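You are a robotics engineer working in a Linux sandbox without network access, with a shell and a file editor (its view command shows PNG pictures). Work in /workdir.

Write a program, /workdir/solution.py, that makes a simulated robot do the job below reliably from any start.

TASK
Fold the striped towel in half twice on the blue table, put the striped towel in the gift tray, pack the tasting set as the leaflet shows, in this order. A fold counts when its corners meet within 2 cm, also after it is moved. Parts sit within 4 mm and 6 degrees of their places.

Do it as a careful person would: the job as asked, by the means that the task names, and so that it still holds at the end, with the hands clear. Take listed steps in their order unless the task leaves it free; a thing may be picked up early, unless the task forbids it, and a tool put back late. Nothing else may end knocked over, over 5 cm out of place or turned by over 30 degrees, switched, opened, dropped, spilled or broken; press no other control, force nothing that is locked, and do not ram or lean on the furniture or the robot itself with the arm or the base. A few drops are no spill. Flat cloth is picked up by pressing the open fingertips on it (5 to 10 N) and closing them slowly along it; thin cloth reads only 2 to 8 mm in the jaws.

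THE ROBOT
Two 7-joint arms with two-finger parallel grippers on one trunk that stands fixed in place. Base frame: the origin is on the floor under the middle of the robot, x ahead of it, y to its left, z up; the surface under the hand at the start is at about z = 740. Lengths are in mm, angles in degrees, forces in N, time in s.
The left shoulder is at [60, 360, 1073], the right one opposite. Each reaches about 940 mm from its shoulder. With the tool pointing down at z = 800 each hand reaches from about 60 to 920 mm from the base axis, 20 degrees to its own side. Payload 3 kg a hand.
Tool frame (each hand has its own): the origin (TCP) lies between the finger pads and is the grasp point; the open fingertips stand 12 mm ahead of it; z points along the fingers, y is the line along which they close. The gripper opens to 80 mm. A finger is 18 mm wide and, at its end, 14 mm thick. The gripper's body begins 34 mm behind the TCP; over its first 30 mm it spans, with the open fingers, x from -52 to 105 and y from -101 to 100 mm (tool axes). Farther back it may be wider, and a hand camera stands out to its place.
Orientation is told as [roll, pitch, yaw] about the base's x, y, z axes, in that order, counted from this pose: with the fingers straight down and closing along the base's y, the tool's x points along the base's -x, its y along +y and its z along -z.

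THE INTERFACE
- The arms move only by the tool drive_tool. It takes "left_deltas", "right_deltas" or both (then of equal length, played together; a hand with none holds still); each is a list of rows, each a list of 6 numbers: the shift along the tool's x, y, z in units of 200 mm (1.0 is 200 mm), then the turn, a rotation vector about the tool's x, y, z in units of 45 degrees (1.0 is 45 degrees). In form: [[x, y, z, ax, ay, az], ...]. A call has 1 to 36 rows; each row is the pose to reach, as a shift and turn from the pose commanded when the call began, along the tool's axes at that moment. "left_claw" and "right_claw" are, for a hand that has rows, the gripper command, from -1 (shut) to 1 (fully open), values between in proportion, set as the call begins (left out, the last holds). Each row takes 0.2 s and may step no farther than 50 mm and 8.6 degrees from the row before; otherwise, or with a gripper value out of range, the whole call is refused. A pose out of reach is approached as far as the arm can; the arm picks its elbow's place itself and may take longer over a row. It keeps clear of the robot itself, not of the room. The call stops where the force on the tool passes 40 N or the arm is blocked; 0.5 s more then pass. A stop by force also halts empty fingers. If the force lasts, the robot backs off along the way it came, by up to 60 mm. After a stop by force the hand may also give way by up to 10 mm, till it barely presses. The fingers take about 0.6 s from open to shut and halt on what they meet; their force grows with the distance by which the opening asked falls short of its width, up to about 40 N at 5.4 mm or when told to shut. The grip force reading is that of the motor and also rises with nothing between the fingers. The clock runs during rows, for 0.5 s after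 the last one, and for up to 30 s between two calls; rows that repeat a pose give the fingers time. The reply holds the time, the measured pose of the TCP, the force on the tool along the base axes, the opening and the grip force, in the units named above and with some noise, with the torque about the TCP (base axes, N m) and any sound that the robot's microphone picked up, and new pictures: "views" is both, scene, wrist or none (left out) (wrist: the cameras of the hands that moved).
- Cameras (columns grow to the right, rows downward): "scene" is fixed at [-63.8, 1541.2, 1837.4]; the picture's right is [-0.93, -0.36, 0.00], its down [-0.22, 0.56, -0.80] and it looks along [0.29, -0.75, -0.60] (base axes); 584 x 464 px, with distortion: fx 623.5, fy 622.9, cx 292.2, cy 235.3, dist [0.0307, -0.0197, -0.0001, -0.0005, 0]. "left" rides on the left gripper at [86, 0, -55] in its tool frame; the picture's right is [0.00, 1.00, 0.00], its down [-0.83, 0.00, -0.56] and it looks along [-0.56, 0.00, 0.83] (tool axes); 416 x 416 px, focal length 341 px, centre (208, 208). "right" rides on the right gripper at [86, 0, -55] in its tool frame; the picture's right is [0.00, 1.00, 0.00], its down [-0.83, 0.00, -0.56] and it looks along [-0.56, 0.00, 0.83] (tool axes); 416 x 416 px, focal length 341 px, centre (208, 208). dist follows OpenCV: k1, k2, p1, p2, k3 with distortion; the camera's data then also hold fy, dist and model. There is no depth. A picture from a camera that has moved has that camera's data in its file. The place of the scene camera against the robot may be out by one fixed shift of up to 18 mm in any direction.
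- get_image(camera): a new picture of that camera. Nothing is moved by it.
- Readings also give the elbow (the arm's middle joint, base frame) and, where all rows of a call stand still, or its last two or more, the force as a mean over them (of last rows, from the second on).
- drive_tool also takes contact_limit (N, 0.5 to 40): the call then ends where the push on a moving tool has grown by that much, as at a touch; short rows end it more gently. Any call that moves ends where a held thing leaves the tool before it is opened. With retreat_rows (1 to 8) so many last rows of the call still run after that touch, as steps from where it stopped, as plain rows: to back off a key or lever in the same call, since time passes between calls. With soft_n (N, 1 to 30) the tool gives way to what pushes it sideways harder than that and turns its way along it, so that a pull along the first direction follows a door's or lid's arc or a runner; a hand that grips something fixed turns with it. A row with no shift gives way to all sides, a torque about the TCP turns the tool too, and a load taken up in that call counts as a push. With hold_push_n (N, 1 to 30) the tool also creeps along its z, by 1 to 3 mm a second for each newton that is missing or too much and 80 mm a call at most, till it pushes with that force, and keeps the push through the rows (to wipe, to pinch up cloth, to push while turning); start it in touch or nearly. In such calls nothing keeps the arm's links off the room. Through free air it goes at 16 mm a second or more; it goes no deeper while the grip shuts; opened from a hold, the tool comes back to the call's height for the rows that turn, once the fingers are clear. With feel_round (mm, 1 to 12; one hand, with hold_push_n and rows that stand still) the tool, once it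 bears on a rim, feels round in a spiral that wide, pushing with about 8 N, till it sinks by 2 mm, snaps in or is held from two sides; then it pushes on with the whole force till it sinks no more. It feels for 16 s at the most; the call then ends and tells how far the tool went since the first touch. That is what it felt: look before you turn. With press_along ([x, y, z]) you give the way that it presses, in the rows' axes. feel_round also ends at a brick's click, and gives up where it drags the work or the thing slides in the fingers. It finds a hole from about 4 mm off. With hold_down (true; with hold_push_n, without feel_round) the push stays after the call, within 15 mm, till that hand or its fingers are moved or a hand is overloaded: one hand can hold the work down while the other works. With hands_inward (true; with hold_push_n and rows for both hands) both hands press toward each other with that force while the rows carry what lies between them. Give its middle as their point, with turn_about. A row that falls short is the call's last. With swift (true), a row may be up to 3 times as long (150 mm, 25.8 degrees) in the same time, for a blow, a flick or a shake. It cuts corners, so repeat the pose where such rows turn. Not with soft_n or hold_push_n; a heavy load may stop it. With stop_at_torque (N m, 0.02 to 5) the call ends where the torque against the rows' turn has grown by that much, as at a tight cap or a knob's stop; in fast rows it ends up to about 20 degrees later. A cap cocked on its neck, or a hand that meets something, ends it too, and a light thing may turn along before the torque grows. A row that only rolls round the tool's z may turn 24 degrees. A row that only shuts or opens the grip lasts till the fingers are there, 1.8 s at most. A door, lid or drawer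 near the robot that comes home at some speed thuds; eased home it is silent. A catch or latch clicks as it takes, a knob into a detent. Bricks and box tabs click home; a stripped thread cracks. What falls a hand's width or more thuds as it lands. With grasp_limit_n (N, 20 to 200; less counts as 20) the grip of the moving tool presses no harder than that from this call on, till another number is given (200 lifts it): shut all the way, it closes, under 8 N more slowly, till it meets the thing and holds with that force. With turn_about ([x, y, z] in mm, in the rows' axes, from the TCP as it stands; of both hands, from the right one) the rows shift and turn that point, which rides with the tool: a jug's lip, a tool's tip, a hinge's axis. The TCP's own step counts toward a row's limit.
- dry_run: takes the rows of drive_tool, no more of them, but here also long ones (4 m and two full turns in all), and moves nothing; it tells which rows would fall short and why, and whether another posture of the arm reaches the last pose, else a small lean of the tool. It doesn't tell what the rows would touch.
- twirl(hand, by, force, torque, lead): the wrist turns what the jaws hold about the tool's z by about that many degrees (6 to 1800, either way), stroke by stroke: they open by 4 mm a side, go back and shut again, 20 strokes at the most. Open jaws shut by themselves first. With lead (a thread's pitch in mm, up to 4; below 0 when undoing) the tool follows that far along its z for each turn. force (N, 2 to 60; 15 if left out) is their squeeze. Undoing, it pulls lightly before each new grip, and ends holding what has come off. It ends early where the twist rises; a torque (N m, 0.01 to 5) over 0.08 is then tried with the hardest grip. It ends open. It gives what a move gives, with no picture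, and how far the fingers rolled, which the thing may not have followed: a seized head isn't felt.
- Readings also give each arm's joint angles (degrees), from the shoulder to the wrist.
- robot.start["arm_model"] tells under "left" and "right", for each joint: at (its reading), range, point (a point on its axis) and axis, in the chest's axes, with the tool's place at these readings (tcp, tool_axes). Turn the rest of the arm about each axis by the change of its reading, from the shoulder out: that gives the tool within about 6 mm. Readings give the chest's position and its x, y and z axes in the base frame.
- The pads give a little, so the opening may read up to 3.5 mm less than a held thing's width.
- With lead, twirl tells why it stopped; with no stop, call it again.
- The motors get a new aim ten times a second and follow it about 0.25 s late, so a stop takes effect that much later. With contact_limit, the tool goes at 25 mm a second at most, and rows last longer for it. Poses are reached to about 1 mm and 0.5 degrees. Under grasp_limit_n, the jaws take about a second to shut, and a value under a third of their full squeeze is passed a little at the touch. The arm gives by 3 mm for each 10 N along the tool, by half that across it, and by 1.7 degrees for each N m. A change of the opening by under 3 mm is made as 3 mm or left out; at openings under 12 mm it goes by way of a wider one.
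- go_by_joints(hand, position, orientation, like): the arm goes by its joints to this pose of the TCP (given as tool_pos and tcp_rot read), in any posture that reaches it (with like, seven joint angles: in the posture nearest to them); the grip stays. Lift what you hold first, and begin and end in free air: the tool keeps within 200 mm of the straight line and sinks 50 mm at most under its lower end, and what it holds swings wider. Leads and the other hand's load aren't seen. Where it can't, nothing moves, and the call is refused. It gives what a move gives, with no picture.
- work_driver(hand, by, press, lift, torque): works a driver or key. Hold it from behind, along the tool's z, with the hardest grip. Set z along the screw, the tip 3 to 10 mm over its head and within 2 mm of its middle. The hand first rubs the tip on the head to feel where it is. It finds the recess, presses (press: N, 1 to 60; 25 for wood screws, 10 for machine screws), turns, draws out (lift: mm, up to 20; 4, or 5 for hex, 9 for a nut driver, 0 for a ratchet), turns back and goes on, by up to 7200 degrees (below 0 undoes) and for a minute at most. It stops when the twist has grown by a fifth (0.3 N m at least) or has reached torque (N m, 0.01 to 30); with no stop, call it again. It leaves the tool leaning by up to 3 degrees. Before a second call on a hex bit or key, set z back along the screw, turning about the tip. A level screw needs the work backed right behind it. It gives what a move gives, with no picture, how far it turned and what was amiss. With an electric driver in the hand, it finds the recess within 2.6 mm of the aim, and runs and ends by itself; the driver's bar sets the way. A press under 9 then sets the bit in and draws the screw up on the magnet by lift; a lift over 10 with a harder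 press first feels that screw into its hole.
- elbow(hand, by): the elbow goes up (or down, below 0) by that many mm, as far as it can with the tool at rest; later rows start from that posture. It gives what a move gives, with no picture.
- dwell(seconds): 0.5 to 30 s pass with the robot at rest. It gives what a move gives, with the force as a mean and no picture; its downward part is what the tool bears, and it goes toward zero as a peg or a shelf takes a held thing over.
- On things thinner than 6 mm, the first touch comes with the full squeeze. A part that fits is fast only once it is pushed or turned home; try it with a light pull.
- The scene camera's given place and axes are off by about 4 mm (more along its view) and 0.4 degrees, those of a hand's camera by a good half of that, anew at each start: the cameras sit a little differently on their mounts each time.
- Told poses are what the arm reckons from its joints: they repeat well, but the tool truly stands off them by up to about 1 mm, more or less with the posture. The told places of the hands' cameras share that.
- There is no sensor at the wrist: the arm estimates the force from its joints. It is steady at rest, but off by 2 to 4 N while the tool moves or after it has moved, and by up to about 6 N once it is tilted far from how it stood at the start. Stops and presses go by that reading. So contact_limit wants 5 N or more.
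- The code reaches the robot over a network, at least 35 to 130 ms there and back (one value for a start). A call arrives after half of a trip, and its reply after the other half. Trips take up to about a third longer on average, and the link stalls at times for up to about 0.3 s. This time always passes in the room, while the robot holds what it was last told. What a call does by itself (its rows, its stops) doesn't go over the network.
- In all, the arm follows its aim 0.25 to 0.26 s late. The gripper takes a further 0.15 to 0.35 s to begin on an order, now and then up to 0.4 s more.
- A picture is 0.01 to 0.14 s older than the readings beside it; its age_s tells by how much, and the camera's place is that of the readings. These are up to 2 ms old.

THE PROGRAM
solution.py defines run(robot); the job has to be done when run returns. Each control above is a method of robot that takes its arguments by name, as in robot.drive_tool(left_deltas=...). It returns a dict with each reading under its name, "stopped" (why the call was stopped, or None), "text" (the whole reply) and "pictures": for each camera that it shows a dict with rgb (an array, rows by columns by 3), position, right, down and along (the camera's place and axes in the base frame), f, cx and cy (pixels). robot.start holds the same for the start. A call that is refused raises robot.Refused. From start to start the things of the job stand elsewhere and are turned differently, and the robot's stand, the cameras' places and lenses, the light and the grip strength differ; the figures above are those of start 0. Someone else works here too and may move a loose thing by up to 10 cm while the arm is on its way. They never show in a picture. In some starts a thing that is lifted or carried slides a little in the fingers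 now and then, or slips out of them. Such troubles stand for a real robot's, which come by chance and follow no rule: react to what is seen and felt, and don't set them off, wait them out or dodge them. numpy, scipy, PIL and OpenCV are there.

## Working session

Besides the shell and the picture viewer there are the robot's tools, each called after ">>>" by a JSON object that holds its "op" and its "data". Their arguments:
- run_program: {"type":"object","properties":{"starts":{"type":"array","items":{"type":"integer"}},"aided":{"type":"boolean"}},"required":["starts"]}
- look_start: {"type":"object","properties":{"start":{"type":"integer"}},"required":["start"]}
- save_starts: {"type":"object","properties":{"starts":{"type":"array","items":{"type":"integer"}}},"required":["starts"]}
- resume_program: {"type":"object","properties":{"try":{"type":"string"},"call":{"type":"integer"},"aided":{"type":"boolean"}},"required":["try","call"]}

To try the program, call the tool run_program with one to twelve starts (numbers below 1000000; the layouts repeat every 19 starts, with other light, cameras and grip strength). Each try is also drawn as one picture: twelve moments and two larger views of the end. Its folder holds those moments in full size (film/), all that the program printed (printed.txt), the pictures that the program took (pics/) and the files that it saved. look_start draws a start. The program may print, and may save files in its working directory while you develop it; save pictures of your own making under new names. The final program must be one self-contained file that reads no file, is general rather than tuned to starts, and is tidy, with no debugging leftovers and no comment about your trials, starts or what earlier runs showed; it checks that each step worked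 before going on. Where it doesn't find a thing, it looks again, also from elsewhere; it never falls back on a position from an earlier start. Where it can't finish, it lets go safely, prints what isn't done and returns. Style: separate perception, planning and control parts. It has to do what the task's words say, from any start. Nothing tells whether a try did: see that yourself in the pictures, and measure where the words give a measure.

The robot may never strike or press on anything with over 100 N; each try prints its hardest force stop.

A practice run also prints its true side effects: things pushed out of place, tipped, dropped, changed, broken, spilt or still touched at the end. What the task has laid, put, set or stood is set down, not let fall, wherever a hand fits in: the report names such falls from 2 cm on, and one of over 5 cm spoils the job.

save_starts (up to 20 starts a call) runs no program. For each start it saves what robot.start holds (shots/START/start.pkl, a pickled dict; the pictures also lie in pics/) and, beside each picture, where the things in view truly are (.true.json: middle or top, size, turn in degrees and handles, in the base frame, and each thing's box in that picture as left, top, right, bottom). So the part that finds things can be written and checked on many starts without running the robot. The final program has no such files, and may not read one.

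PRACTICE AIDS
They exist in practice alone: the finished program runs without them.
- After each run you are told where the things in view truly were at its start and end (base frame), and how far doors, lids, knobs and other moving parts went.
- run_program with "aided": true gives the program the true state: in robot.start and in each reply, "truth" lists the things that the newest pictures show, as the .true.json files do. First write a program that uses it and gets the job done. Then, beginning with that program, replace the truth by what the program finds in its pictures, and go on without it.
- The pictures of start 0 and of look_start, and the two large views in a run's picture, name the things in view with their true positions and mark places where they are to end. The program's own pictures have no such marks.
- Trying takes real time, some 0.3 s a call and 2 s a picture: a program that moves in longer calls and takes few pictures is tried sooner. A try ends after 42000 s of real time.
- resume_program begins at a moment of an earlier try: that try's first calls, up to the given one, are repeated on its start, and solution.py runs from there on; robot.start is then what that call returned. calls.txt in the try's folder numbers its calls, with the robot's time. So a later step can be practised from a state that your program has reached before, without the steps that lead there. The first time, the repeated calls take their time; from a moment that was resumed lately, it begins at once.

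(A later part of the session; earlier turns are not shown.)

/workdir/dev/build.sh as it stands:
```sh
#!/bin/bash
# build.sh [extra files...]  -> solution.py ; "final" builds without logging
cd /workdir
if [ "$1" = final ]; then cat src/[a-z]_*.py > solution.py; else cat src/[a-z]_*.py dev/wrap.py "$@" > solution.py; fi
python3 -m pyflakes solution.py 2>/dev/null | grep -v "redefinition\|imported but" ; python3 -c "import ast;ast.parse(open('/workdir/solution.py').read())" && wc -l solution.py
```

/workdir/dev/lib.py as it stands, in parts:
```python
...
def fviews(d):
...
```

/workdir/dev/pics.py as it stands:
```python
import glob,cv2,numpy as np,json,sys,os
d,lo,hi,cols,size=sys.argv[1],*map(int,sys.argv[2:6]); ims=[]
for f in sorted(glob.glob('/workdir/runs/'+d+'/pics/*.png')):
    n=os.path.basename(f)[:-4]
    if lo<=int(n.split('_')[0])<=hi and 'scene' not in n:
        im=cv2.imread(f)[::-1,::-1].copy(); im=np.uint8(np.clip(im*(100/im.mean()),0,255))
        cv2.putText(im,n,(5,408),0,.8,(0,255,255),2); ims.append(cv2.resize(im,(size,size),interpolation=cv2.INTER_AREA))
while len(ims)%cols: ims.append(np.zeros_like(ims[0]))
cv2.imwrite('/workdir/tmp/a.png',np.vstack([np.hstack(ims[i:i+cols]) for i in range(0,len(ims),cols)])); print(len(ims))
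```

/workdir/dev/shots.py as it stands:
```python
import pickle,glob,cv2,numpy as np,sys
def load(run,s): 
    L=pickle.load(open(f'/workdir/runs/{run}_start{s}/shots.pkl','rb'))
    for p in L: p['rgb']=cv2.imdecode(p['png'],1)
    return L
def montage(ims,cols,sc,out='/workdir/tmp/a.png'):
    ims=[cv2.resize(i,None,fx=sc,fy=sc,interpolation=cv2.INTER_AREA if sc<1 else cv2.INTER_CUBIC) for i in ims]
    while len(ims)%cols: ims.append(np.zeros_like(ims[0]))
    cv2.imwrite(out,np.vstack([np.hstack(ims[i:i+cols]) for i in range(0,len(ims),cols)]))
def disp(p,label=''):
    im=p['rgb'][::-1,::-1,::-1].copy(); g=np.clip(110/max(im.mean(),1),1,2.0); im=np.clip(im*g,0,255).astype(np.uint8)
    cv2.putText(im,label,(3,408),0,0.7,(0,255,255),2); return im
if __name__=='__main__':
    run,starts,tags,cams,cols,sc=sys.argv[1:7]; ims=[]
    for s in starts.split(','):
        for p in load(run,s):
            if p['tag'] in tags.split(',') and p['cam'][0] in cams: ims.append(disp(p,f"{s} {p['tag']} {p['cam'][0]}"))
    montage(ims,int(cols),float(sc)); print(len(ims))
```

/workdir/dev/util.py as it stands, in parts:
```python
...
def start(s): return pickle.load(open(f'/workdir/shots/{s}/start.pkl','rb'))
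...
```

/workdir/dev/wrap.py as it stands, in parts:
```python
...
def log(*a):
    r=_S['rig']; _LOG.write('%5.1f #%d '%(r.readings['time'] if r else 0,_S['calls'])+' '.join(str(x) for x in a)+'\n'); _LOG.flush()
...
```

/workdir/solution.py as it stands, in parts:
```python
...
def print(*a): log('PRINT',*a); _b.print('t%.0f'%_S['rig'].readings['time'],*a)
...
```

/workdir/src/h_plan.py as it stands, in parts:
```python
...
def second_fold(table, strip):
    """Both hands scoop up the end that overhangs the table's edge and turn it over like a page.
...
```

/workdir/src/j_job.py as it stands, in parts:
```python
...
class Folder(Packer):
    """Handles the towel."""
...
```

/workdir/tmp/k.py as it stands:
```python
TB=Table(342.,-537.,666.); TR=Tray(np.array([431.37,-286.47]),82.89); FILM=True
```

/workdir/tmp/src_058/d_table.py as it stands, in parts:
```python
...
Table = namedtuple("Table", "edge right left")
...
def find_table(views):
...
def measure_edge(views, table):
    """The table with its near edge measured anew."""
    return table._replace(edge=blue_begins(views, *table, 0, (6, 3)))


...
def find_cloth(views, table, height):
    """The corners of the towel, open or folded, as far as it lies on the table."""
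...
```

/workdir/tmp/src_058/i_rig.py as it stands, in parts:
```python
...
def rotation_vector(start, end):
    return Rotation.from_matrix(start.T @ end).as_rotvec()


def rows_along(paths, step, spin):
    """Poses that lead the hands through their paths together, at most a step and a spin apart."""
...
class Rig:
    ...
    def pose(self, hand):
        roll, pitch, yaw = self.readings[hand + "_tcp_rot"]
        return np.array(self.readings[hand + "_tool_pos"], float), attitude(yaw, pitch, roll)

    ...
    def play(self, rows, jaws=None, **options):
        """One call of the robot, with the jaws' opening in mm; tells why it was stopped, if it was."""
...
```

>>> {"op": "resume_program", "data": {"try": "047_start883388", "call": 65}}

```text
start 883388: the program ran to its end; ended at 193 s after 30 calls; force stops 0; side effects: none; picture: runs/060_start883388/film.png
truly, at the start (base frame, mm): striped towel middle [543.0, 77.0, 741.0], its own corners [[394.0, 273.0, 741.0], [397.0, -121.0, 742.0], [693.0, -119.0, 741.0], [690.0, 275.0, 741.0]], 98% lying open; blue table top [690.0, 60.0, 740.0], turned -90.0 degrees; gift tray top [589.0, -308.0, 745.0], turned 82.0 degrees; gift tray middle [555.0, -304.0, 752.0], turned 82.0 degrees; tea caddy middle [617.0, 555.0, 772.0], turned 28.0 degrees; tea caddy middle [761.0, 228.0, 772.0], turned 46.0 degrees; tasting cup middle [635.0, 384.0, 765.0], turned 33.0 degrees; cup infuser middle [739.0, 389.0, 760.0], turned -13.0 degrees; cup lid middle [530.0, 530.0, 752.0], turned -148.0 degrees; caddy lid middle [540.0, 430.0, 749.0], turned -70.0 degrees; caddy lid middle [517.0, 330.0, 749.0], turned -98.0 degrees; samples carton middle [925.0, -380.0, 805.0], turned -93.0 degrees
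truly, at the end (base frame, mm): striped towel middle [589.0, -306.0, 754.0], its own corners [[524.0, -209.0, 748.0], [526.0, -213.0, 753.0], [523.0, -213.0, 746.0], [527.0, -211.0, 747.0]], 21% lying open; blue table top [690.0, 60.0, 740.0], turned -90.0 degrees; gift tray top [589.0, -308.0, 745.0], turned 82.0 degrees; gift tray middle [555.0, -304.0, 752.0], turned 82.0 degrees; tea caddy middle [617.0, 555.0, 772.0], turned 28.0 degrees; tea caddy middle [763.0, 510.0, 772.0], turned 48.0 degrees; tasting cup middle [635.0, 384.0, 765.0], turned 33.0 degrees; cup infuser middle [739.0, 389.0, 760.0], turned -13.0 degrees; cup lid middle [530.0, 530.0, 752.0], turned -148.0 degrees; caddy lid middle [540.0, 430.0, 749.0], turned -70.0 degrees; caddy lid middle [517.0, 330.0, 749.0], turned -98.0 degrees; leaflet middle [921.0, 46.0, 873.0], turned -89.0 degrees
```

```bash
cd /workdir; python3 dev/pics.py $(ls runs|tail -1) 1 999 6 260
```

```text
12
```

View /workdir/tmp/a.png

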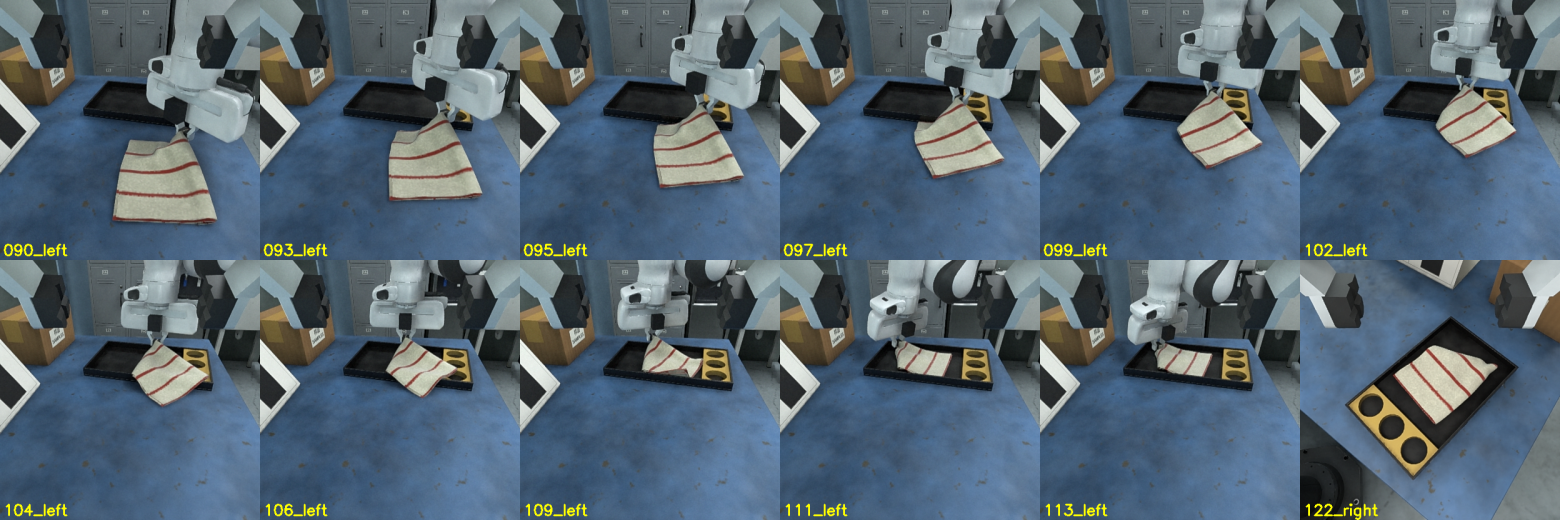

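```bash
cd /workdir && cp tmp/src_058/* src/ && dev/build.sh final && cmp solution.py tmp/final_058.py && python3 -m pyflakes solution.py; python3 - <<'EOF'
import random
random.seed(5)
lay=list(range(19)); random.shuffle(lay)
S=[random.randrange(300,52000)*19+l for l in lay]
print(S[:10]); print(S[10:]); print(lay)
EOF
```

```text
1906 solution.py
[720351, 316169, 22027, 916147, 275571, 513929, 353722, 232409, 959160, 490633]
[204431, 954430, 95278, 178493, 775137, 774535, 559604, 163468, 170362]
[4, 9, 6, 5, 14, 17, 18, 1, 2, 15, 10, 3, 12, 7, 13, 0, 16, 11, 8]
python3.13: No module named pyflakes
```

>>> {"op": "run_program", "data": {"starts": [720351,316169,22027,916147,275571,513929,353722,232409,959160,490633]}}

```text
start 720351: the program ran to its end; ended at 589 s after 317 calls; force stops 0; side effects: none; picture: runs/061_start720351/film.png
truly, at the start (base frame, mm): striped towel middle [505.0, -68.0, 741.0], its own corners [[346.0, 121.0, 741.0], [368.0, -273.0, 742.0], [664.0, -257.0, 741.0], [643.0, 135.0, 744.0]], 100% lying open; blue table top [690.0, -90.0, 740.0], turned -90.0 degrees; gift tray top [621.0, -470.0, 745.0], turned 68.0 degrees; gift tray middle [590.0, -457.0, 752.0], turned 68.0 degrees; tea caddy middle [648.0, 157.0, 772.0], turned -125.0 degrees; tea caddy middle [741.0, 320.0, 772.0], turned 109.0 degrees; tasting cup middle [838.0, 192.0, 765.0], turned 115.0 degrees; cup infuser middle [656.0, 290.0, 760.0], turned -70.0 degrees; cup lid middle [568.0, 437.0, 752.0], turned -112.0 degrees; caddy lid middle [508.0, 283.0, 749.0], turned -110.0 degrees; caddy lid middle [522.0, 174.0, 749.0], turned -105.0 degrees
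truly, at the end (base frame, mm): striped towel middle [619.0, -470.0, 749.0], its own corners [[566.0, -359.0, 749.0], [558.0, -373.0, 752.0], [566.0, -362.0, 746.0], [565.0, -367.0, 748.0]], 26% lying open; blue table top [690.0, -90.0, 740.0], turned -90.0 degrees; gift tray top [622.0, -470.0, 745.0], turned 68.0 degrees; gift tray middle [590.0, -457.0, 752.0], turned 68.0 degrees; tea caddy middle [449.0, -470.0, 777.0], turned -127.0 degrees; tea caddy middle [499.0, -348.0, 777.0], turned 90.0 degrees; tasting cup middle [474.0, -410.0, 770.0], turned 128.0 degrees; cup infuser middle [474.0, -410.0, 781.0], turned -86.0 degrees; cup lid middle [475.0, -410.0, 807.0], turned -147.0 degrees; caddy lid middle [449.0, -470.0, 803.0], turned -130.0 degrees; caddy lid middle [499.0, -348.0, 803.0], turned -109.0 degrees; gummed tape dispenser feed button middle [689.0, 755.0, 885.0], slid to -0.0 (shut 0.0, open 4.0)
truly, parts that move: gummed tape dispenser feed button slides from 0 (shut) to 4 (open) mm: -0 at the start, -0 to -0 on the way, -0 at the end; gummed tape dispenser power switch turns from 0 (shut) to 70 (open) degrees: 70 at the start, 70 to 70 on the way, 70 at the end

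start 316169: the program ran to its end; ended at 666 s after 332 calls; force stops 0; side effects: none; picture: runs/061_start316169/film.png
truly, at the start (base frame, mm): striped towel middle [510.0, 10.0, 741.0], its own corners [[361.0, 206.0, 741.0], [363.0, -188.0, 742.0], [660.0, -187.0, 741.0], [658.0, 208.0, 741.0]], 98% lying open; blue table top [640.0, 10.0, 740.0], turned -90.0 degrees; gift tray top [538.0, -367.0, 745.0], turned -87.0 degrees; gift tray middle [572.0, -365.0, 752.0], turned -87.0 degrees; tea caddy middle [562.0, 301.0, 772.0], turned 159.0 degrees; tea caddy middle [667.0, 430.0, 772.0], turned 61.0 degrees; tasting cup middle [654.0, 307.0, 765.0], turned 111.0 degrees; cup infuser middle [372.0, 396.0, 760.0], turned 171.0 degrees; cup lid middle [535.0, 427.0, 752.0], turned 172.0 degrees; caddy lid middle [450.0, 398.0, 749.0], turned -87.0 degrees; caddy lid middle [423.0, 310.0, 749.0], turned -94.0 degrees; leaflet middle [813.0, 10.0, 873.0], turned -100.0 degrees
truly, at the end (base frame, mm): striped towel middle [525.0, -374.0, 749.0], its own corners [[421.0, -312.0, 749.0], [421.0, -320.0, 753.0], [421.0, -313.0, 746.0], [421.0, -312.0, 748.0]], 25% lying open; blue table top [640.0, 10.0, 740.0], turned -90.0 degrees; gift tray top [539.0, -367.0, 745.0], turned -87.0 degrees; gift tray middle [573.0, -365.0, 752.0], turned -87.0 degrees; tea caddy middle [696.0, -292.0, 777.0], turned 62.0 degrees; tea caddy middle [703.0, -424.0, 777.0], turned 23.0 degrees; tasting cup middle [698.0, -359.0, 770.0], turned -160.0 degrees; cup infuser middle [698.0, -359.0, 781.0], turned 178.0 degrees; cup lid middle [697.0, -359.0, 807.0], turned -152.0 degrees; caddy lid middle [696.0, -292.0, 803.0], turned 112.0 degrees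; caddy lid middle [703.0, -424.0, 803.0], turned -59.0 degrees
Trying again: stopped in row 4 (right hand): the held thing left the tool.
Trying again: the fingers met something at the green caddy.
Trying again: stopped in row 4 (left hand): the held thing left the tool.

start 22027: the program ran to its end; ended at 580 s after 305 calls; force stops 0; side effects: none; picture: runs/061_start22027/film.png
truly, at the start (base frame, mm): striped towel middle [550.0, -78.0, 741.0], its own corners [[409.0, 124.0, 741.0], [396.0, -270.0, 742.0], [692.0, -281.0, 741.0], [706.0, 114.0, 741.0]], 99% lying open; blue table top [690.0, -90.0, 740.0], turned -90.0 degrees; gift tray top [614.0, -442.0, 745.0], turned 175.0 degrees; gift tray middle [611.0, -476.0, 752.0], turned 175.0 degrees; tea caddy middle [688.0, 319.0, 772.0], turned 148.0 degrees; tea caddy middle [731.0, 169.0, 772.0], turned 85.0 degrees; tasting cup middle [617.0, 225.0, 765.0], turned 20.0 degrees; cup infuser middle [557.0, 390.0, 760.0], turned -173.0 degrees; cup lid middle [779.0, 264.0, 752.0], turned -161.0 degrees; caddy lid middle [514.0, 283.0, 749.0], turned -107.0 degrees; caddy lid middle [525.0, 195.0, 749.0], turned -95.0 degrees; leaflet middle [891.0, -85.0, 873.0], turned -94.0 degrees
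truly, at the end (base frame, mm): striped towel middle [605.0, -439.0, 749.0], its own corners [[683.0, -346.0, 749.0], [675.0, -346.0, 752.0], [681.0, -348.0, 746.0], [682.0, -348.0, 748.0]], 26% lying open; gift tray top [614.0, -442.0, 745.0], turned 175.0 degrees; gift tray middle [611.0, -476.0, 752.0], turned 175.0 degrees; tea caddy middle [667.0, -608.0, 777.0], turned 64.0 degrees; tea caddy middle [537.0, -598.0, 777.0], turned -18.0 degrees; tasting cup middle [600.0, -601.0, 770.0], turned -57.0 degrees; cup infuser middle [602.0, -601.0, 781.0], turned 94.0 degrees; cup lid middle [603.0, -601.0, 807.0], turned 113.0 degrees; caddy lid middle [667.0, -608.0, 803.0], turned 156.0 degrees; caddy lid middle [537.0, -598.0, 803.0], turned -174.0 degrees
Trying again: stopped in row 10 (right hand): the held thing left the tool.

start 916147: the program ran to its end; ended at 557 s after 298 calls; force stops 0; side effects: none; picture: runs/061_start916147/film.png
truly, at the start (base frame, mm): striped towel middle [474.0, 38.0, 741.0], its own corners [[324.0, 233.0, 741.0], [329.0, -161.0, 742.0], [625.0, -158.0, 741.0], [620.0, 237.0, 741.0]], 100% lying open; blue table top [590.0, 10.0, 740.0], turned -90.0 degrees; gift tray top [464.0, -413.0, 745.0], turned 13.0 degrees; gift tray middle [456.0, -379.0, 752.0], turned 13.0 degrees; tea caddy middle [704.0, 325.0, 772.0], turned 44.0 degrees; tea caddy middle [341.0, 479.0, 772.0], turned 10.0 degrees; tasting cup middle [553.0, 326.0, 765.0], turned -46.0 degrees; cup infuser middle [634.0, 477.0, 760.0], turned -109.0 degrees; cup lid middle [517.0, 471.0, 752.0], turned 14.0 degrees; caddy lid middle [438.0, 369.0, 749.0], turned -83.0 degrees; caddy lid middle [405.0, 253.0, 749.0],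 turned -80.0 degrees; leaflet middle [773.0, -5.0, 873.0], turned -89.0 degrees
truly, at the end (base frame, mm): striped towel middle [463.0, -410.0, 749.0], its own corners [[521.0, -304.0, 748.0], [513.0, -307.0, 753.0], [517.0, -303.0, 746.0], [518.0, -303.0, 747.0]], 26% lying open; blue table top [590.0, 10.0, 740.0], turned -90.0 degrees; gift tray top [464.0, -413.0, 745.0], turned 13.0 degrees; gift tray middle [457.0, -379.0, 752.0], turned 13.0 degrees; tea caddy middle [366.0, -270.0, 777.0], turned -29.0 degrees; tea caddy middle [494.0, -241.0, 777.0], turned -116.0 degrees; tasting cup middle [428.0, -257.0, 770.0], turned -120.0 degrees; cup infuser middle [429.0, -256.0, 781.0], turned 161.0 degrees; cup lid middle [429.0, -256.0, 807.0], turned -76.0 degrees; caddy lid middle [366.0, -270.0, 803.0], turned -172.0 degrees; caddy lid middle [494.0, -241.0, 803.0], turned -151.0 degrees

start 275571: the program ran to its end; ended at 539 s after 274 calls; force stops 0; side effects: none; picture: runs/061_start275571/film.png
truly, at the start (base frame, mm): striped towel middle [460.0, -40.0, 741.0], its own corners [[311.0, 156.0, 741.0], [313.0, -238.0, 742.0], [610.0, -237.0, 741.0], [608.0, 158.0, 741.0]], 98% lying open; blue table top [590.0, -40.0, 740.0], turned -90.0 degrees; gift tray top [490.0, -385.0, 745.0], turned -178.0 degrees; gift tray middle [491.0, -419.0, 752.0], turned -178.0 degrees; tea caddy middle [663.0, 363.0, 772.0], turned -68.0 degrees; tea caddy middle [398.0, 208.0, 772.0], turned 71.0 degrees; tasting cup middle [591.0, 279.0, 765.0], turned -10.0 degrees; cup infuser middle [688.0, 262.0, 760.0], turned -128.0 degrees; cup lid middle [495.0, 336.0, 752.0], turned 47.0 degrees; caddy lid middle [405.0, 312.0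, 749.0], turned -95.0 degrees; caddy lid middle [493.0, 228.0, 749.0], turned -83.0 degrees; leaflet middle [740.0, -49.0, 873.0], turned -96.0 degrees; samples carton middle [825.0, -480.0, 805.0], turned -93.0 degrees
truly, at the end (base frame, mm): striped towel middle [490.0, -383.0, 749.0], its own corners [[568.0, -291.0, 749.0], [560.0, -291.0, 753.0], [565.0, -290.0, 746.0], [567.0, -289.0, 748.0]], 26% lying open; gift tray top [491.0, -385.0, 745.0], turned -178.0 degrees; gift tray middle [492.0, -419.0, 752.0], turned -178.0 degrees; tea caddy middle [561.0, -542.0, 777.0], turned -164.0 degrees; tea caddy middle [429.0, -546.0, 777.0], turned -12.0 degrees; tasting cup middle [495.0, -545.0, 770.0], turned -100.0 degrees; cup infuser middle [495.0, -545.0, 781.0], turned 163.0 degrees; cup lid middle [496.0, -545.0, 807.0], turned -48.0 degrees; caddy lid middle [561.0, -542.0, 803.0], turned 166.0 degrees; caddy lid middle [429.0, -546.0, 804.0], turned -160.0 degrees; gummed tape dispenser feed button middle [589.0, 805.0, 885.0], slid to -0.0 (shut 0.0, open 4.0)
truly, parts that move: gummed tape dispenser feed button slides from 0 (shut) to 4 (open) mm: -0 at the start, -0 to -0 on the way, -0 at the end

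start 513929: the program ran to its end; ended at 626 s after 329 calls; force stops 0; side effects: none; picture: runs/061_start513929/film.png
truly, at the start (base frame, mm): striped towel middle [528.0, -140.0, 741.0], its own corners [[369.0, 49.0, 741.0], [392.0, -345.0, 742.0], [688.0, -329.0, 741.0], [666.0, 65.0, 741.0]], 100% lying open; blue table top [690.0, -140.0, 740.0], turned -90.0 degrees; gift tray top [569.0, -503.0, 745.0], turned -114.0 degrees; gift tray middle [600.0, -517.0, 752.0], turned -114.0 degrees; tea caddy middle [598.0, 351.0, 772.0], turned -150.0 degrees; tea caddy middle [470.0, 386.0, 772.0], turned -53.0 degrees; tasting cup middle [759.0, 47.0, 765.0], turned 15.0 degrees; cup infuser middle [427.0, 136.0, 760.0], turned -53.0 degrees; cup lid middle [712.0, 153.0, 752.0], turned 21.0 degrees; caddy lid middle [399.0, 273.0, 749.0], turned -107.0 degrees; caddy lid middle [523.0, 136.0, 749.0], turned -77.0 degrees
truly, at the end (base frame, mm): striped towel middle [562.0, -507.0, 749.0], its own corners [[505.0, -399.0, 749.0], [501.0, -407.0, 752.0], [504.0, -402.0, 746.0], [503.0, -402.0, 748.0]], 26% lying open; blue table top [690.0, -140.0, 740.0], turned -90.0 degrees; gift tray top [569.0, -503.0, 745.0], turned -114.0 degrees; gift tray middle [600.0, -517.0, 752.0], turned -114.0 degrees; tea caddy middle [743.0, -507.0, 777.0], turned 134.0 degrees; tea caddy middle [689.0, -629.0, 777.0], turned -89.0 degrees; tasting cup middle [715.0, -569.0, 770.0], turned -25.0 degrees; cup infuser middle [714.0, -569.0, 781.0], turned -35.0 degrees; cup lid middle [715.0, -568.0, 807.0], turned 26.0 degrees; caddy lid middle [743.0, -507.0, 803.0], turned 178.0 degrees; caddy lid middle [689.0, -629.0, 803.0], turned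 -78.0 degrees; gummed tape dispenser feed button middle [689.0, 705.0, 885.0], slid to -0.0 (shut 0.0, open 4.0)
truly, parts that move: gummed tape dispenser feed button slides from 0 (shut) to 4 (open) mm: -0 at the start, -0 to -0 on the way, -0 at the end

start 353722: the program ran to its end; ended at 583 s after 296 calls; force stops 0; side effects: none; picture: runs/061_start353722/film.png
truly, at the start (base frame, mm): striped towel middle [610.0, 60.0, 741.0], its own corners [[461.0, 256.0, 741.0], [463.0, -138.0, 742.0], [760.0, -137.0, 741.0], [758.0, 258.0, 741.0]], 98% lying open; blue table top [740.0, 60.0, 740.0], turned -90.0 degrees; gift tray top [692.0, -294.0, 745.0], turned 108.0 degrees; gift tray middle [660.0, -305.0, 752.0], turned 108.0 degrees; tea caddy middle [858.0, 424.0, 772.0], turned -173.0 degrees; tea caddy middle [800.0, 193.0, 772.0], turned 83.0 degrees; tasting cup middle [650.0, 299.0, 765.0], turned -114.0 degrees; cup infuser middle [761.0, 489.0, 760.0], turned 31.0 degrees; cup lid middle [611.0, 562.0, 752.0], turned -25.0 degrees; caddy lid middle [663.0, 440.0, 749.0], turned -86.0 degrees; caddy lid middle [560.0, 330.0, 749.0], turned -90.0 degrees; leaflet middle [950.0, 77.0, 873.0], turned -87.0 degrees
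truly, at the end (base frame, mm): striped towel middle [693.0, -297.0, 749.0], its own corners [[580.0, -252.0, 749.0], [583.0, -259.0, 754.0], [581.0, -254.0, 746.0], [580.0, -253.0, 748.0]], 26% lying open; blue table top [740.0, 60.0, 740.0], turned -90.0 degrees; gift tray top [693.0, -294.0, 745.0], turned 108.0 degrees; gift tray middle [660.0, -305.0, 752.0], turned 108.0 degrees; tea caddy middle [561.0, -408.0, 777.0], turned 31.0 degrees; tea caddy middle [520.0, -281.0, 777.0], turned 100.0 degrees; tasting cup middle [541.0, -345.0, 770.0], turned -93.0 degrees; cup infuser middle [541.0, -344.0, 781.0], turned 37.0 degrees; cup lid middle [540.0, -343.0, 807.0], turned -28.0 degrees; caddy lid middle [561.0, -408.0, 803.0], turned 115.0 degrees; caddy lid middle [520.0, -281.0, 803.0], turned -67.0 degrees

start 232409: the program ran to its end; ended at 735 s after 372 calls; force stops 0; side effects: none; picture: runs/061_start232409/film.png
truly, at the start (base frame, mm): striped towel middle [460.0, -140.0, 741.0], its own corners [[311.0, 56.0, 741.0], [313.0, -338.0, 742.0], [610.0, -337.0, 741.0], [608.0, 58.0, 741.0]], 98% lying open; blue table top [590.0, -140.0, 740.0], turned -90.0 degrees; gift tray top [569.0, -482.0, 745.0], turned 96.0 degrees; gift tray middle [535.0, -485.0, 752.0], turned 96.0 degrees; tea caddy middle [594.0, 139.0, 772.0], turned -131.0 degrees; tea caddy middle [678.0, 169.0, 772.0], turned 79.0 degrees; tasting cup middle [502.0, 146.0, 765.0], turned 145.0 degrees; cup infuser middle [336.0, 120.0, 760.0], turned 87.0 degrees; cup lid middle [479.0, 307.0, 752.0], turned 155.0 degrees; caddy lid middle [410.0, 215.0, 749.0], turned -90.0 degrees; caddy lid middle [417.0, 137.0, 749.0], turned -88.0 degrees
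truly, at the end (base frame, mm): striped towel middle [561.0, -476.0, 749.0], its own corners [[464.0, -404.0, 749.0], [463.0, -413.0, 752.0], [465.0, -406.0, 746.0], [464.0, -405.0, 748.0]], 25% lying open; gift tray top [569.0, -482.0, 745.0], turned 96.0 degrees; gift tray middle [536.0, -485.0, 752.0], turned 96.0 degrees; tea caddy middle [418.0, -563.0, 777.0], turned -161.0 degrees; tea caddy middle [405.0, -433.0, 777.0], turned -108.0 degrees; tasting cup middle [411.0, -497.0, 770.0], turned 2.0 degrees; cup infuser middle [411.0, -498.0, 781.0], turned -37.0 degrees; cup lid middle [411.0, -498.0, 807.0], turned -18.0 degrees; caddy lid middle [418.0, -563.0, 803.0], turned -70.0 degrees; caddy lid middle [405.0, -433.0, 803.0], turned 106.0 degrees; gummed tape dispenser feed button middle [589.0, 705.0, 885.0], slid to -0.0 (shut 0.0, open 4.0)
truly, parts that move: gummed tape dispenser feed button slides from 0 (shut) to 4 (open) mm: -0 at the start, -0 to -0 on the way, -0 at the end
Trying again: stopped in row 6 (left hand): the held thing left the tool.
Trying again: stopped in row 5 (right hand): the held thing left the tool.
Trying again: stopped in row 12 (right hand): the held thing left the tool.

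start 959160: the program ran to its end; ended at 568 s after 282 calls; force stops 0; side effects: none; picture: runs/061_start959160/film.png
truly, at the start (base frame, mm): striped towel middle [543.0, 77.0, 741.0], its own corners [[394.0, 273.0, 741.0], [397.0, -121.0, 742.0], [693.0, -119.0, 741.0], [690.0, 275.0, 741.0]], 98% lying open; blue table top [690.0, 60.0, 740.0], turned -90.0 degrees; gift tray top [589.0, -308.0, 745.0], turned 82.0 degrees; gift tray middle [555.0, -304.0, 752.0], turned 82.0 degrees; tea caddy middle [617.0, 555.0, 772.0], turned 28.0 degrees; tea caddy middle [761.0, 228.0, 772.0], turned 46.0 degrees; tasting cup middle [635.0, 384.0, 765.0], turned 33.0 degrees; cup infuser middle [739.0, 389.0, 760.0], turned -13.0 degrees; cup lid middle [530.0, 530.0, 752.0], turned -148.0 degrees; caddy lid middle [540.0, 430.0, 749.0], turned -70.0 degrees; caddy lid middle [517.0, 330.0, 749.0], turned -98.0 degrees; samples carton middle [925.0, -380.0, 805.0], turned -93.0 degrees
truly, at the end (base frame, mm): striped towel middle [592.0, -302.0, 751.0], its own corners [[499.0, -279.0, 753.0], [495.0, -288.0, 759.0], [519.0, -196.0, 772.0], [518.0, -197.0, 774.0]], 28% lying open; blue table top [690.0, 60.0, 740.0], turned -90.0 degrees; gift tray top [589.0, -309.0, 745.0], turned 82.0 degrees; gift tray middle [556.0, -304.0, 752.0], turned 82.0 degrees; tea caddy middle [422.0, -352.0, 777.0], turned 4.0 degrees; tea caddy middle [440.0, -222.0, 777.0], turned -11.0 degrees; tasting cup middle [430.0, -287.0, 770.0], turned 26.0 degrees; cup infuser middle [430.0, -287.0, 781.0], turned -21.0 degrees; cup lid middle [430.0, -286.0, 807.0], turned 180.0 degrees; caddy lid middle [422.0, -352.0, 803.0], turned -87.0 degrees
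Trying again: a pose is out of reach.
Trying again: the green caddy is not where it should be.

start 490633: the program ran to its end; ended at 719 s after 361 calls; force stops 0; side effects: none; picture: runs/061_start490633/film.png
truly, at the start (base frame, mm): striped towel middle [456.0, -152.0, 741.0], its own corners [[308.0, 45.0, 741.0], [308.0, -349.0, 742.0], [605.0, -350.0, 741.0], [605.0, 45.0, 741.0]], 100% lying open; blue table top [590.0, -140.0, 740.0], turned -90.0 degrees; gift tray top [448.0, -540.0, 745.0], turned -79.0 degrees; gift tray middle [481.0, -534.0, 752.0], turned -79.0 degrees; tea caddy middle [497.0, 151.0, 772.0], turned -3.0 degrees; tea caddy middle [291.0, 104.0, 772.0], turned -24.0 degrees; tasting cup middle [584.0, 169.0, 765.0], turned 28.0 degrees; cup infuser middle [653.0, -71.0, 760.0], turned -9.0 degrees; cup lid middle [328.0, 199.0, 752.0], turned 78.0 degrees; caddy lid middle [405.0, 247.0, 749.0], turned -86.0 degrees; caddy lid middle [380.0, 122.0, 749.0], turned -94.0 degrees; leaflet middle [811.0, -120.0, 873.0], turned -87.0 degrees
truly, at the end (base frame, mm): striped towel middle [447.0, -541.0, 749.0], its own corners [[342.0, -482.0, 749.0], [344.0, -489.0, 752.0], [340.0, -485.0, 746.0], [339.0, -485.0, 748.0]], 26% lying open; blue table top [590.0, -140.0, 740.0], turned -90.0 degrees; gift tray top [448.0, -540.0, 745.0], turned -79.0 degrees; gift tray middle [482.0, -534.0, 752.0], turned -79.0 degrees; tea caddy middle [593.0, -446.0, 777.0], turned -157.0 degrees; tea caddy middle [619.0, -574.0, 777.0], turned -162.0 degrees; tasting cup middle [604.0, -510.0, 770.0], turned -117.0 degrees; cup infuser middle [604.0, -510.0, 781.0], turned 172.0 degrees; cup lid middle [604.0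, -511.0, 807.0], turned -90.0 degrees; caddy lid middle [593.0, -446.0, 803.0], turned 92.0 degrees; caddy lid middle [619.0, -574.0, 803.0], turned -31.0 degrees; gummed tape dispenser feed button middle [589.0, 705.0, 885.0], slid to -0.0 (shut 0.0, open 4.0); gummed tape dispenser power switch middle [588.0, 790.0, 900.0], turned to 70.0 degrees (shut 0.0, open 70.0)
truly, parts that move: gummed tape dispenser feed button slides from 0 (shut) to 4 (open) mm: -0 at the start, -0 to -0 on the way, -0 at the end; gummed tape dispenser power switch turns from 0 (shut) to 70 (open) degrees: 70 at the start, 70 to 70 on the way, 70 at the end
Trying again: the green caddy is not where it should be.
```

```bash
cd /workdir; ls runs/061_start959160/pics | grep png | tr '\n' ' '; sed -n 1,85p runs/061_start959160/calls.txt | awk '{printf "%s:%s:%s ", $1,$2,$4}'; python3 dev/pics.py 061_start959160 8 110 6 260
```

```text
000_left.png 000_right.png 000_scene.png 002_left.png 002_right.png 005_left.png 005_right.png 007_left.png 007_right.png 011_left.png 013_left.png 019_left.png 026_left.png 026_right.png 049_left.png 049_right.png 058_left.png 058_right.png 076_left.png 076_right.png 097_right.png 100_left.png 102_left.png 106_left.png 109_left.png 112_left.png 114_left.png 120_left.png 127_right.png 129_right.png 134_right.png 142_right.png 145_left.png 147_left.png 154_left.png 164_left.png 166_left.png 168_left.png 174_left.png 181_right.png 183_right.png 188_right.png 199_right.png 201_left.png 203_left.png 208_left.png 215_right.png 217_right.png 222_right.png 235_right.png 237_left.png 240_left.png 246_left.png 259_left.png 261_left.png 263_left.png 269_left.png 275_right.png 277_right.png 283_right.png 292_right.png 295_left.png 297_left.png 302_left.png 309_right.png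 311_right.png 316_right.png 323_right.png 325_right.png 1:1.8:drive_tool 2:2.5:drive_tool 3:5.5:drive_tool 4:6.2:drive_tool 5:10.2:drive_tool 6:10.9:drive_tool 7:23.1:drive_tool 8:23.9:drive_tool 9:25.4:drive_tool 10:26.1:drive_tool 11:27.5:drive_tool 12:29.4:drive_tool 13:30.8:drive_tool 14:34.0:drive_tool 15:34.8:drive_tool 16:37.9:drive_tool 17:39.0:drive_tool 18:40.0:drive_tool 19:43.2:drive_tool 20:43.9:drive_tool 21:45.7:drive_tool 22:49.5:drive_tool 23:50.6:drive_tool 24:52.2:drive_tool 25:54.2:drive_tool 26:57.4:drive_tool 27:58.5:drive_tool 28:60.1:drive_tool 29:62.5:drive_tool 30:67.5:drive_tool 31:72.2:drive_tool 32:73.4:drive_tool 33:75.7:drive_tool 34:77.5:drive_tool 35:79.6:drive_tool 36:80.4:drive_tool 37:85.1:drive_tool 38:86.1:drive_tool 39:87.7:drive_tool 40:90.2:drive_tool 41:91.4:drive_tool 42:93.8:drive_tool 43:94.5:drive_tool 44:98.0:drive_tool 45:100.1:drive_tool 46:101.4:drive_tool 47:103.8:drive_tool 48:105.4:drive_tool 49:106.9:drive_tool 50:108.7:drive_tool 51:111.5:drive_tool 52:114.9:drive_tool 53:116.5:drive_tool 54:117.6:drive_tool 55:118.8:drive_tool 56:122.3:drive_tool 57:123.1:drive_tool 58:126.7:drive_tool 59:131.4:go_by_joints 60:133.8:drive_tool 61:138.9:go_by_joints 62:142.3:drive_tool 63:143.4:drive_tool 64:145.0:drive_tool 65:146.8:drive_tool 66:152.4:drive_tool 67:153.2:drive_tool 68:154.3:drive_tool 69:155.5:drive_tool 70:160.9:drive_tool 71:162.7:go_by_joints 72:166.4:drive_tool 73:167.2:drive_tool 74:172.0:drive_tool 75:172.8:drive_tool 76:173.9:drive_tool 77:174.7:drive_tool 78:176.1:drive_tool 79:177.4:drive_tool 80:180.2:drive_tool 81:181.0:drive_tool 82:184.6:drive_tool 83:185.4:drive_tool 84:199.6:drive_tool 85:200.3:drive_tool 18
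```

View /workdir/runs/061_start959160/film.png

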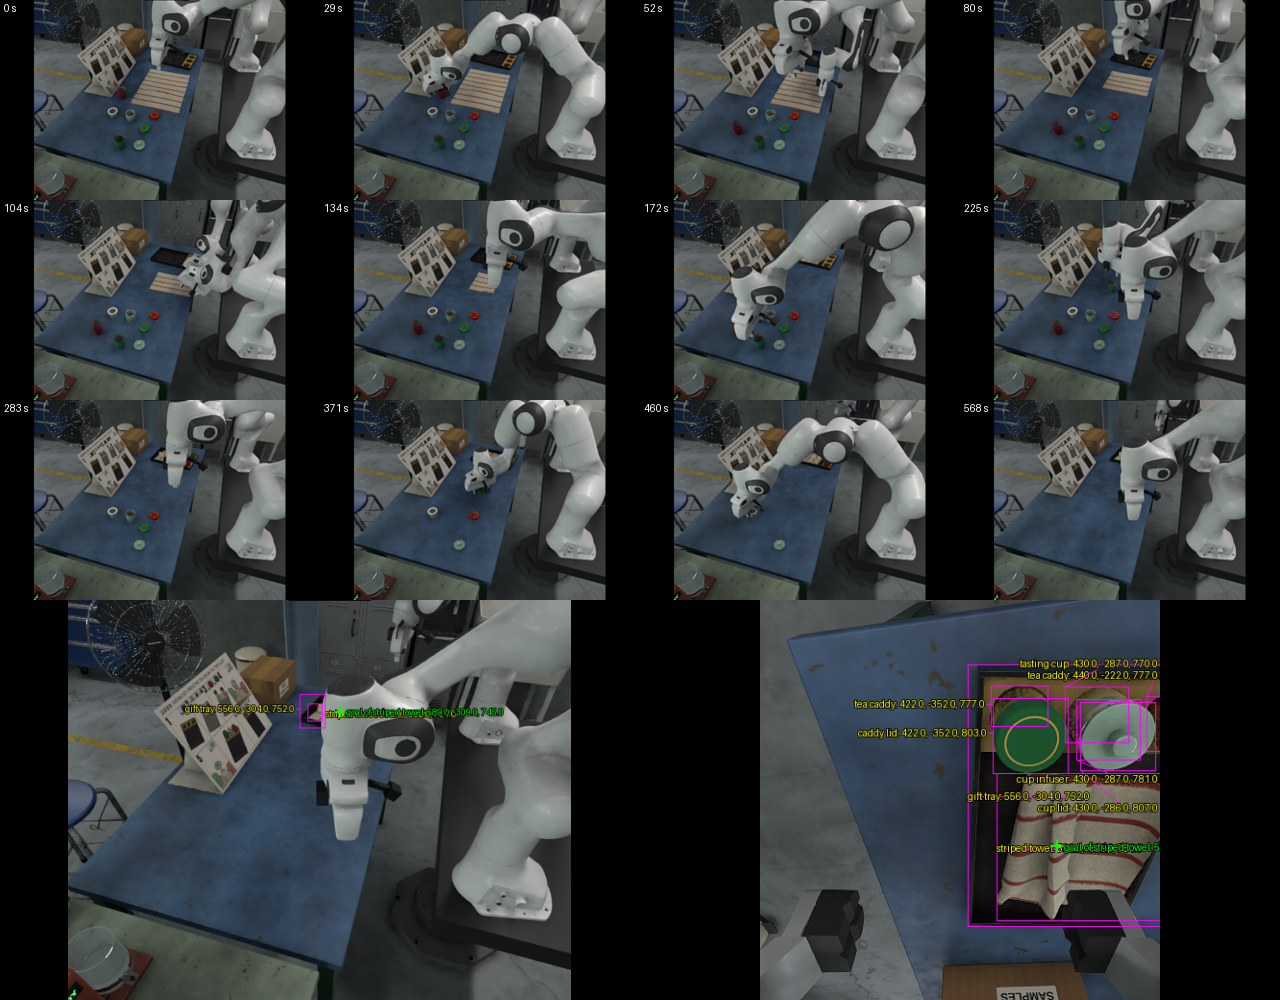

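View /workdir/tmp/a.png

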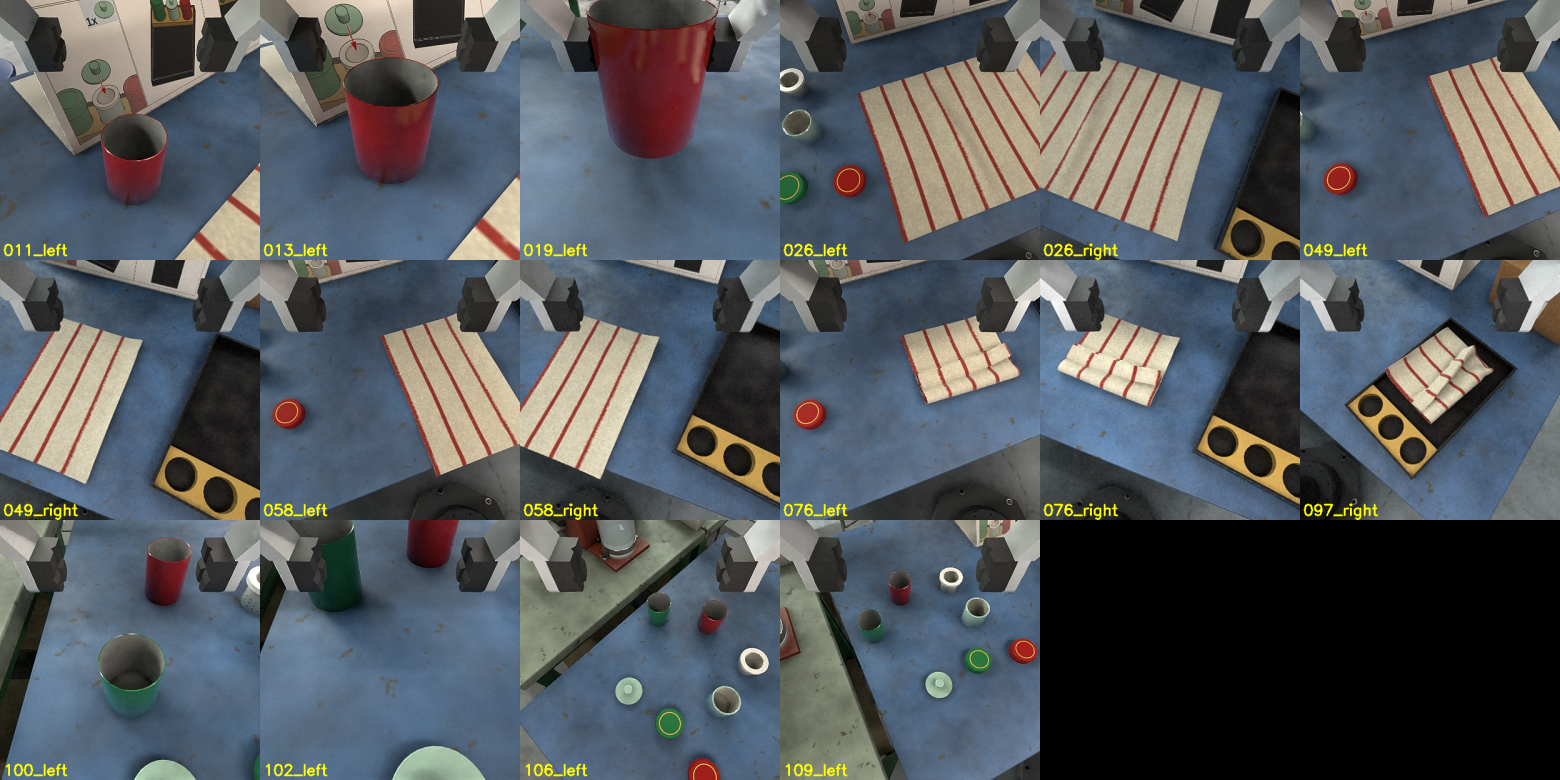

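```bash
cd /workdir && grep -H "short by" runs/0[3-5]*/log.txt | grep "fold_again" | cut -c1-520 | tail -20; sed -n 20,117p src/d_table.py; python3 - <<'EOF'
import pickle
s=pickle.load(open('/workdir/shots/0/start.pkl','rb'))
print(s['arm_model']['left'])
EOF
```

```text
def usually(test, tones):
    """Where a test holds in at least half of the views that see the place."""
    return 2 * test.sum(0) >= np.maximum(np.isfinite(tones[..., 0]).sum(0), 1)


def morph(mask, operation, size):
    width = 2 * int(size / CELL / 2) + 1
    kernel = cv2.getStructuringElement(cv2.MORPH_ELLIPSE, (width, width))
    return cv2.morphologyEx(np.uint8(mask), operation, kernel) > 0


def patches(mask):
    count, labels = cv2.connectedComponents(np.uint8(mask))
    return [labels == label for label in range(1, count)]


def rectangle(mask):
    """The corners of the smallest rectangle round a patch: near left, near right, far right, far left."""
    corners = cv2.boxPoints(cv2.minAreaRect(np.float32(MAP[mask][:, :2]))).astype(float)
    return np.array(sorted(corners, key=lambda corner: wrap(bearing(corner - corners.mean(0)), 270)))


def sides(corners):
    """Mean depth and width of a quadrangle."""
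    lengths = norm(corners - np.roll(corners, -1, 0))
    return lengths[1::2].mean(), lengths[::2].mean()


def onto_table(profiles):
    """Strength of the change to the table's blue along profiles."""
    return np.diff((profiles[..., 2] - profiles[..., 0]).clip(-0.03, 0.25), axis=1)


def bare_table(views):
    """Where some view sees the table's own top."""
    return morph((blueness(overhead(views)) > 0.135).any(0), cv2.MORPH_CLOSE, 15)


def find_table(views):
    top = max(patches(morph(bare_table(views), cv2.MORPH_OPEN, 15)), key=np.sum, default=None)
    if top is None or top.sum() * CELL ** 2 < 1e5:
        return None
    first = np.argmax(top.sum(1) * CELL > 300)
    ys = MAP[0, top[first + 4:first + 200].sum(0) * CELL > 45, 1]
    return measure_edge(views, Table(MAP[first, 0, 0], ys.min(), ys.max()))


def blue_begins(views, x, right, left, height, reaches):
    """The x, near a given one, from which on the table's blue is seen between two values of y."""
    def outline(values, _):
        return *line(above((values[0], right), height), above((values[0], left), height), 120), np.full(120, True)

    return fit_outline(views, outline, [x], [5.0], reaches, onto_table).values[0]


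def measure_edge(views, table):
    """The table with its near edge measured anew."""
    return table._replace(edge=blue_begins(views, *table, 0, (6, 3)))


def on_table(table, points, margin=0.0):
    x, y = points[..., 0], points[..., 1]
    return (x > table.edge + margin) & (y > table.right + margin) & (y < table.left - margin)


def cloth_patch(views, table, height):
    """The striped white patch on the table."""
    tones = overhead(views, height)
    white = usually((tones[..., 0] > -1.15) & (np.abs(blueness(tones) + 0.02) < 0.085), tones) & on_table(table, MAP)
    red = usually((tones[..., 1] > 0.09) & (tones[..., 2] > -0.07), tones) & on_table(table, MAP)
    stripes = red & morph(white, cv2.MORPH_CLOSE, 20)
    sheets = patches(morph(morph(white | stripes, cv2.MORPH_CLOSE, 9), cv2.MORPH_OPEN, 66))
    sheet = max(sheets, key=lambda patch: (patch & stripes).sum(), default=None)
    if sheet is None or (sheet & stripes).sum() * CELL ** 2 < 400:
        return None
    return morph(sheet, cv2.MORPH_DILATE, 15) & (white | red)


def find_cloth(views, table, height):
    """The corners of the towel, open or folded, as far as it lies on the table."""
    def outline(values, _):
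        corners = [above(corner, height) for corner in values.reshape(4, 2)]
        points, tangents = joined(line(0.95 * a + 0.05 * b, 0.05 * a + 0.95 * b, 30)
                                  for a, b in zip(corners, corners[1:] + corners[:1]))
        return points, tangents, np.full(len(points), True)

    patch = cloth_patch(views, table, height)
    if patch is None:
        return None
    return fit_outline(views, outline, rectangle(patch).ravel(), [10.0] * 8, (12, 6, 3), onto_table).values.reshape(4, 2)


def count_folds(corners):
    """How often the towel has been folded, going by its size; None if it is out of shape."""
    sizes = [(TOWEL_DEPTH, TOWEL_WIDTH), (TOWEL_DEPTH - 9, STRIP_WIDTH), (PACKAGE_DEPTH, STRIP_WIDTH)]
    misfits = np.abs(np.subtract(sizes, sides(corners))).max(1)
    return int(np.argmin(misfits)) if misfits.min() < 30 else None
{'at': [3.9, -4.13, 2.56, 127.04, 0.25, 57.11, 6.4], 'range': [[-164.0, 164.0], [-99.0, 99.0], [-164.0, 164.0], [6.0, 174.0], [-164.0, 164.0], [-33.0, 179.0], [-209.0, 119.0]], 'point': [[60.0, 360.0, 0.0], [60.0, 360.0, 0.0], [37.3, 361.5, 315.2], [119.1, 352.3, 321.1], [484.0, 311.5, 181.7], [484.0, 311.5, 181.7], [571.4, 301.7, 74.7]], 'axis': [[0.0, 0.0, -1.0], [0.0681, 0.9977, 0.0], [0.0719, -0.0049, -0.9974], [0.1124, 0.9937, 0.0032], [-0.8344, 0.0926, 0.5434], [0.11, 0.9939, -0.0004], [0.0004, 0.0004, 1.0]], 'slides': [False, False, False, False, False, False, False], 'tcp': [571.4, 301.7, -25.3], 'tool_axes': [[-1.0, -0.0015, 0.0004], [-0.0015, 1.0, -0.0004], [-0.0004, -0.0004, -1.0]]}
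```

```bash
cd /workdir && python3 - <<'EOF'
exec(open('/workdir/dev/lib.py').read())
V=fviews('061_start959160'); views=[v for (n,c),v in V.items() if n<=7]
table=find_table(views); S=[V[58,'l'],V[58,'r']]; table=measure_edge(S,table); strip=find_cloth(S,table,4)
print(table,strip.round(1).tolist())
open('tmp/k.py','w').write('TB=Table(%f,%f,%f); STRIP=np.array(%r)\n'%(*table,strip.round(2).tolist()))
for h,(a,b,page) in second_fold(table,strip).items(): print(h,[(p[0].round().tolist()) for p in page])
EOF
cat > dev/x_page.py <<'EOF'
def _run(robot):
    w=Folder(robot); rig=w.rig
    plan=second_fold(TB,STRIP); R=rig.readings
    log(R['text'])
    rows=rows_along({h:[rig.pose(h),*page[3:]] for h,(_,_,page) in plan.items()},15,7.5); o={}
    for hand,poses in rows.items():
        position,rotation=rig.pose(hand)
        o[hand+'_deltas']=[np.r_[(p-position)@rotation/200,rotation_vector(rotation,r)*4/np.pi].tolist() for p,r in poses]
    log(robot.dry_run(**o)['text'])
    rig.play(rows); log(rig.readings['text']); log({h:rows[h][-1][0] for h in rows})
EOF
dev/build.sh dev/x_page.py tmp/k.py
```

```text
Table(edge=np.float64(340.182511981122), right=np.float64(-537.0), left=np.float64(663.0)) [[342.0, 117.1], [342.1, -79.4], [619.9, -83.1], [626.5, 115.7]]
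left [[375.0, 97.0, 812.0], [445.0, 98.0, 869.0], [494.0, 99.0, 884.0], [544.0, 99.0, 856.0], [588.0, 99.0, 809.0]]
right [[375.0, -52.0, 812.0], [445.0, -51.0, 869.0], [494.0, -50.0, 884.0], [544.0, -50.0, 856.0], [588.0, -50.0, 809.0]]
2002 solution.py
```

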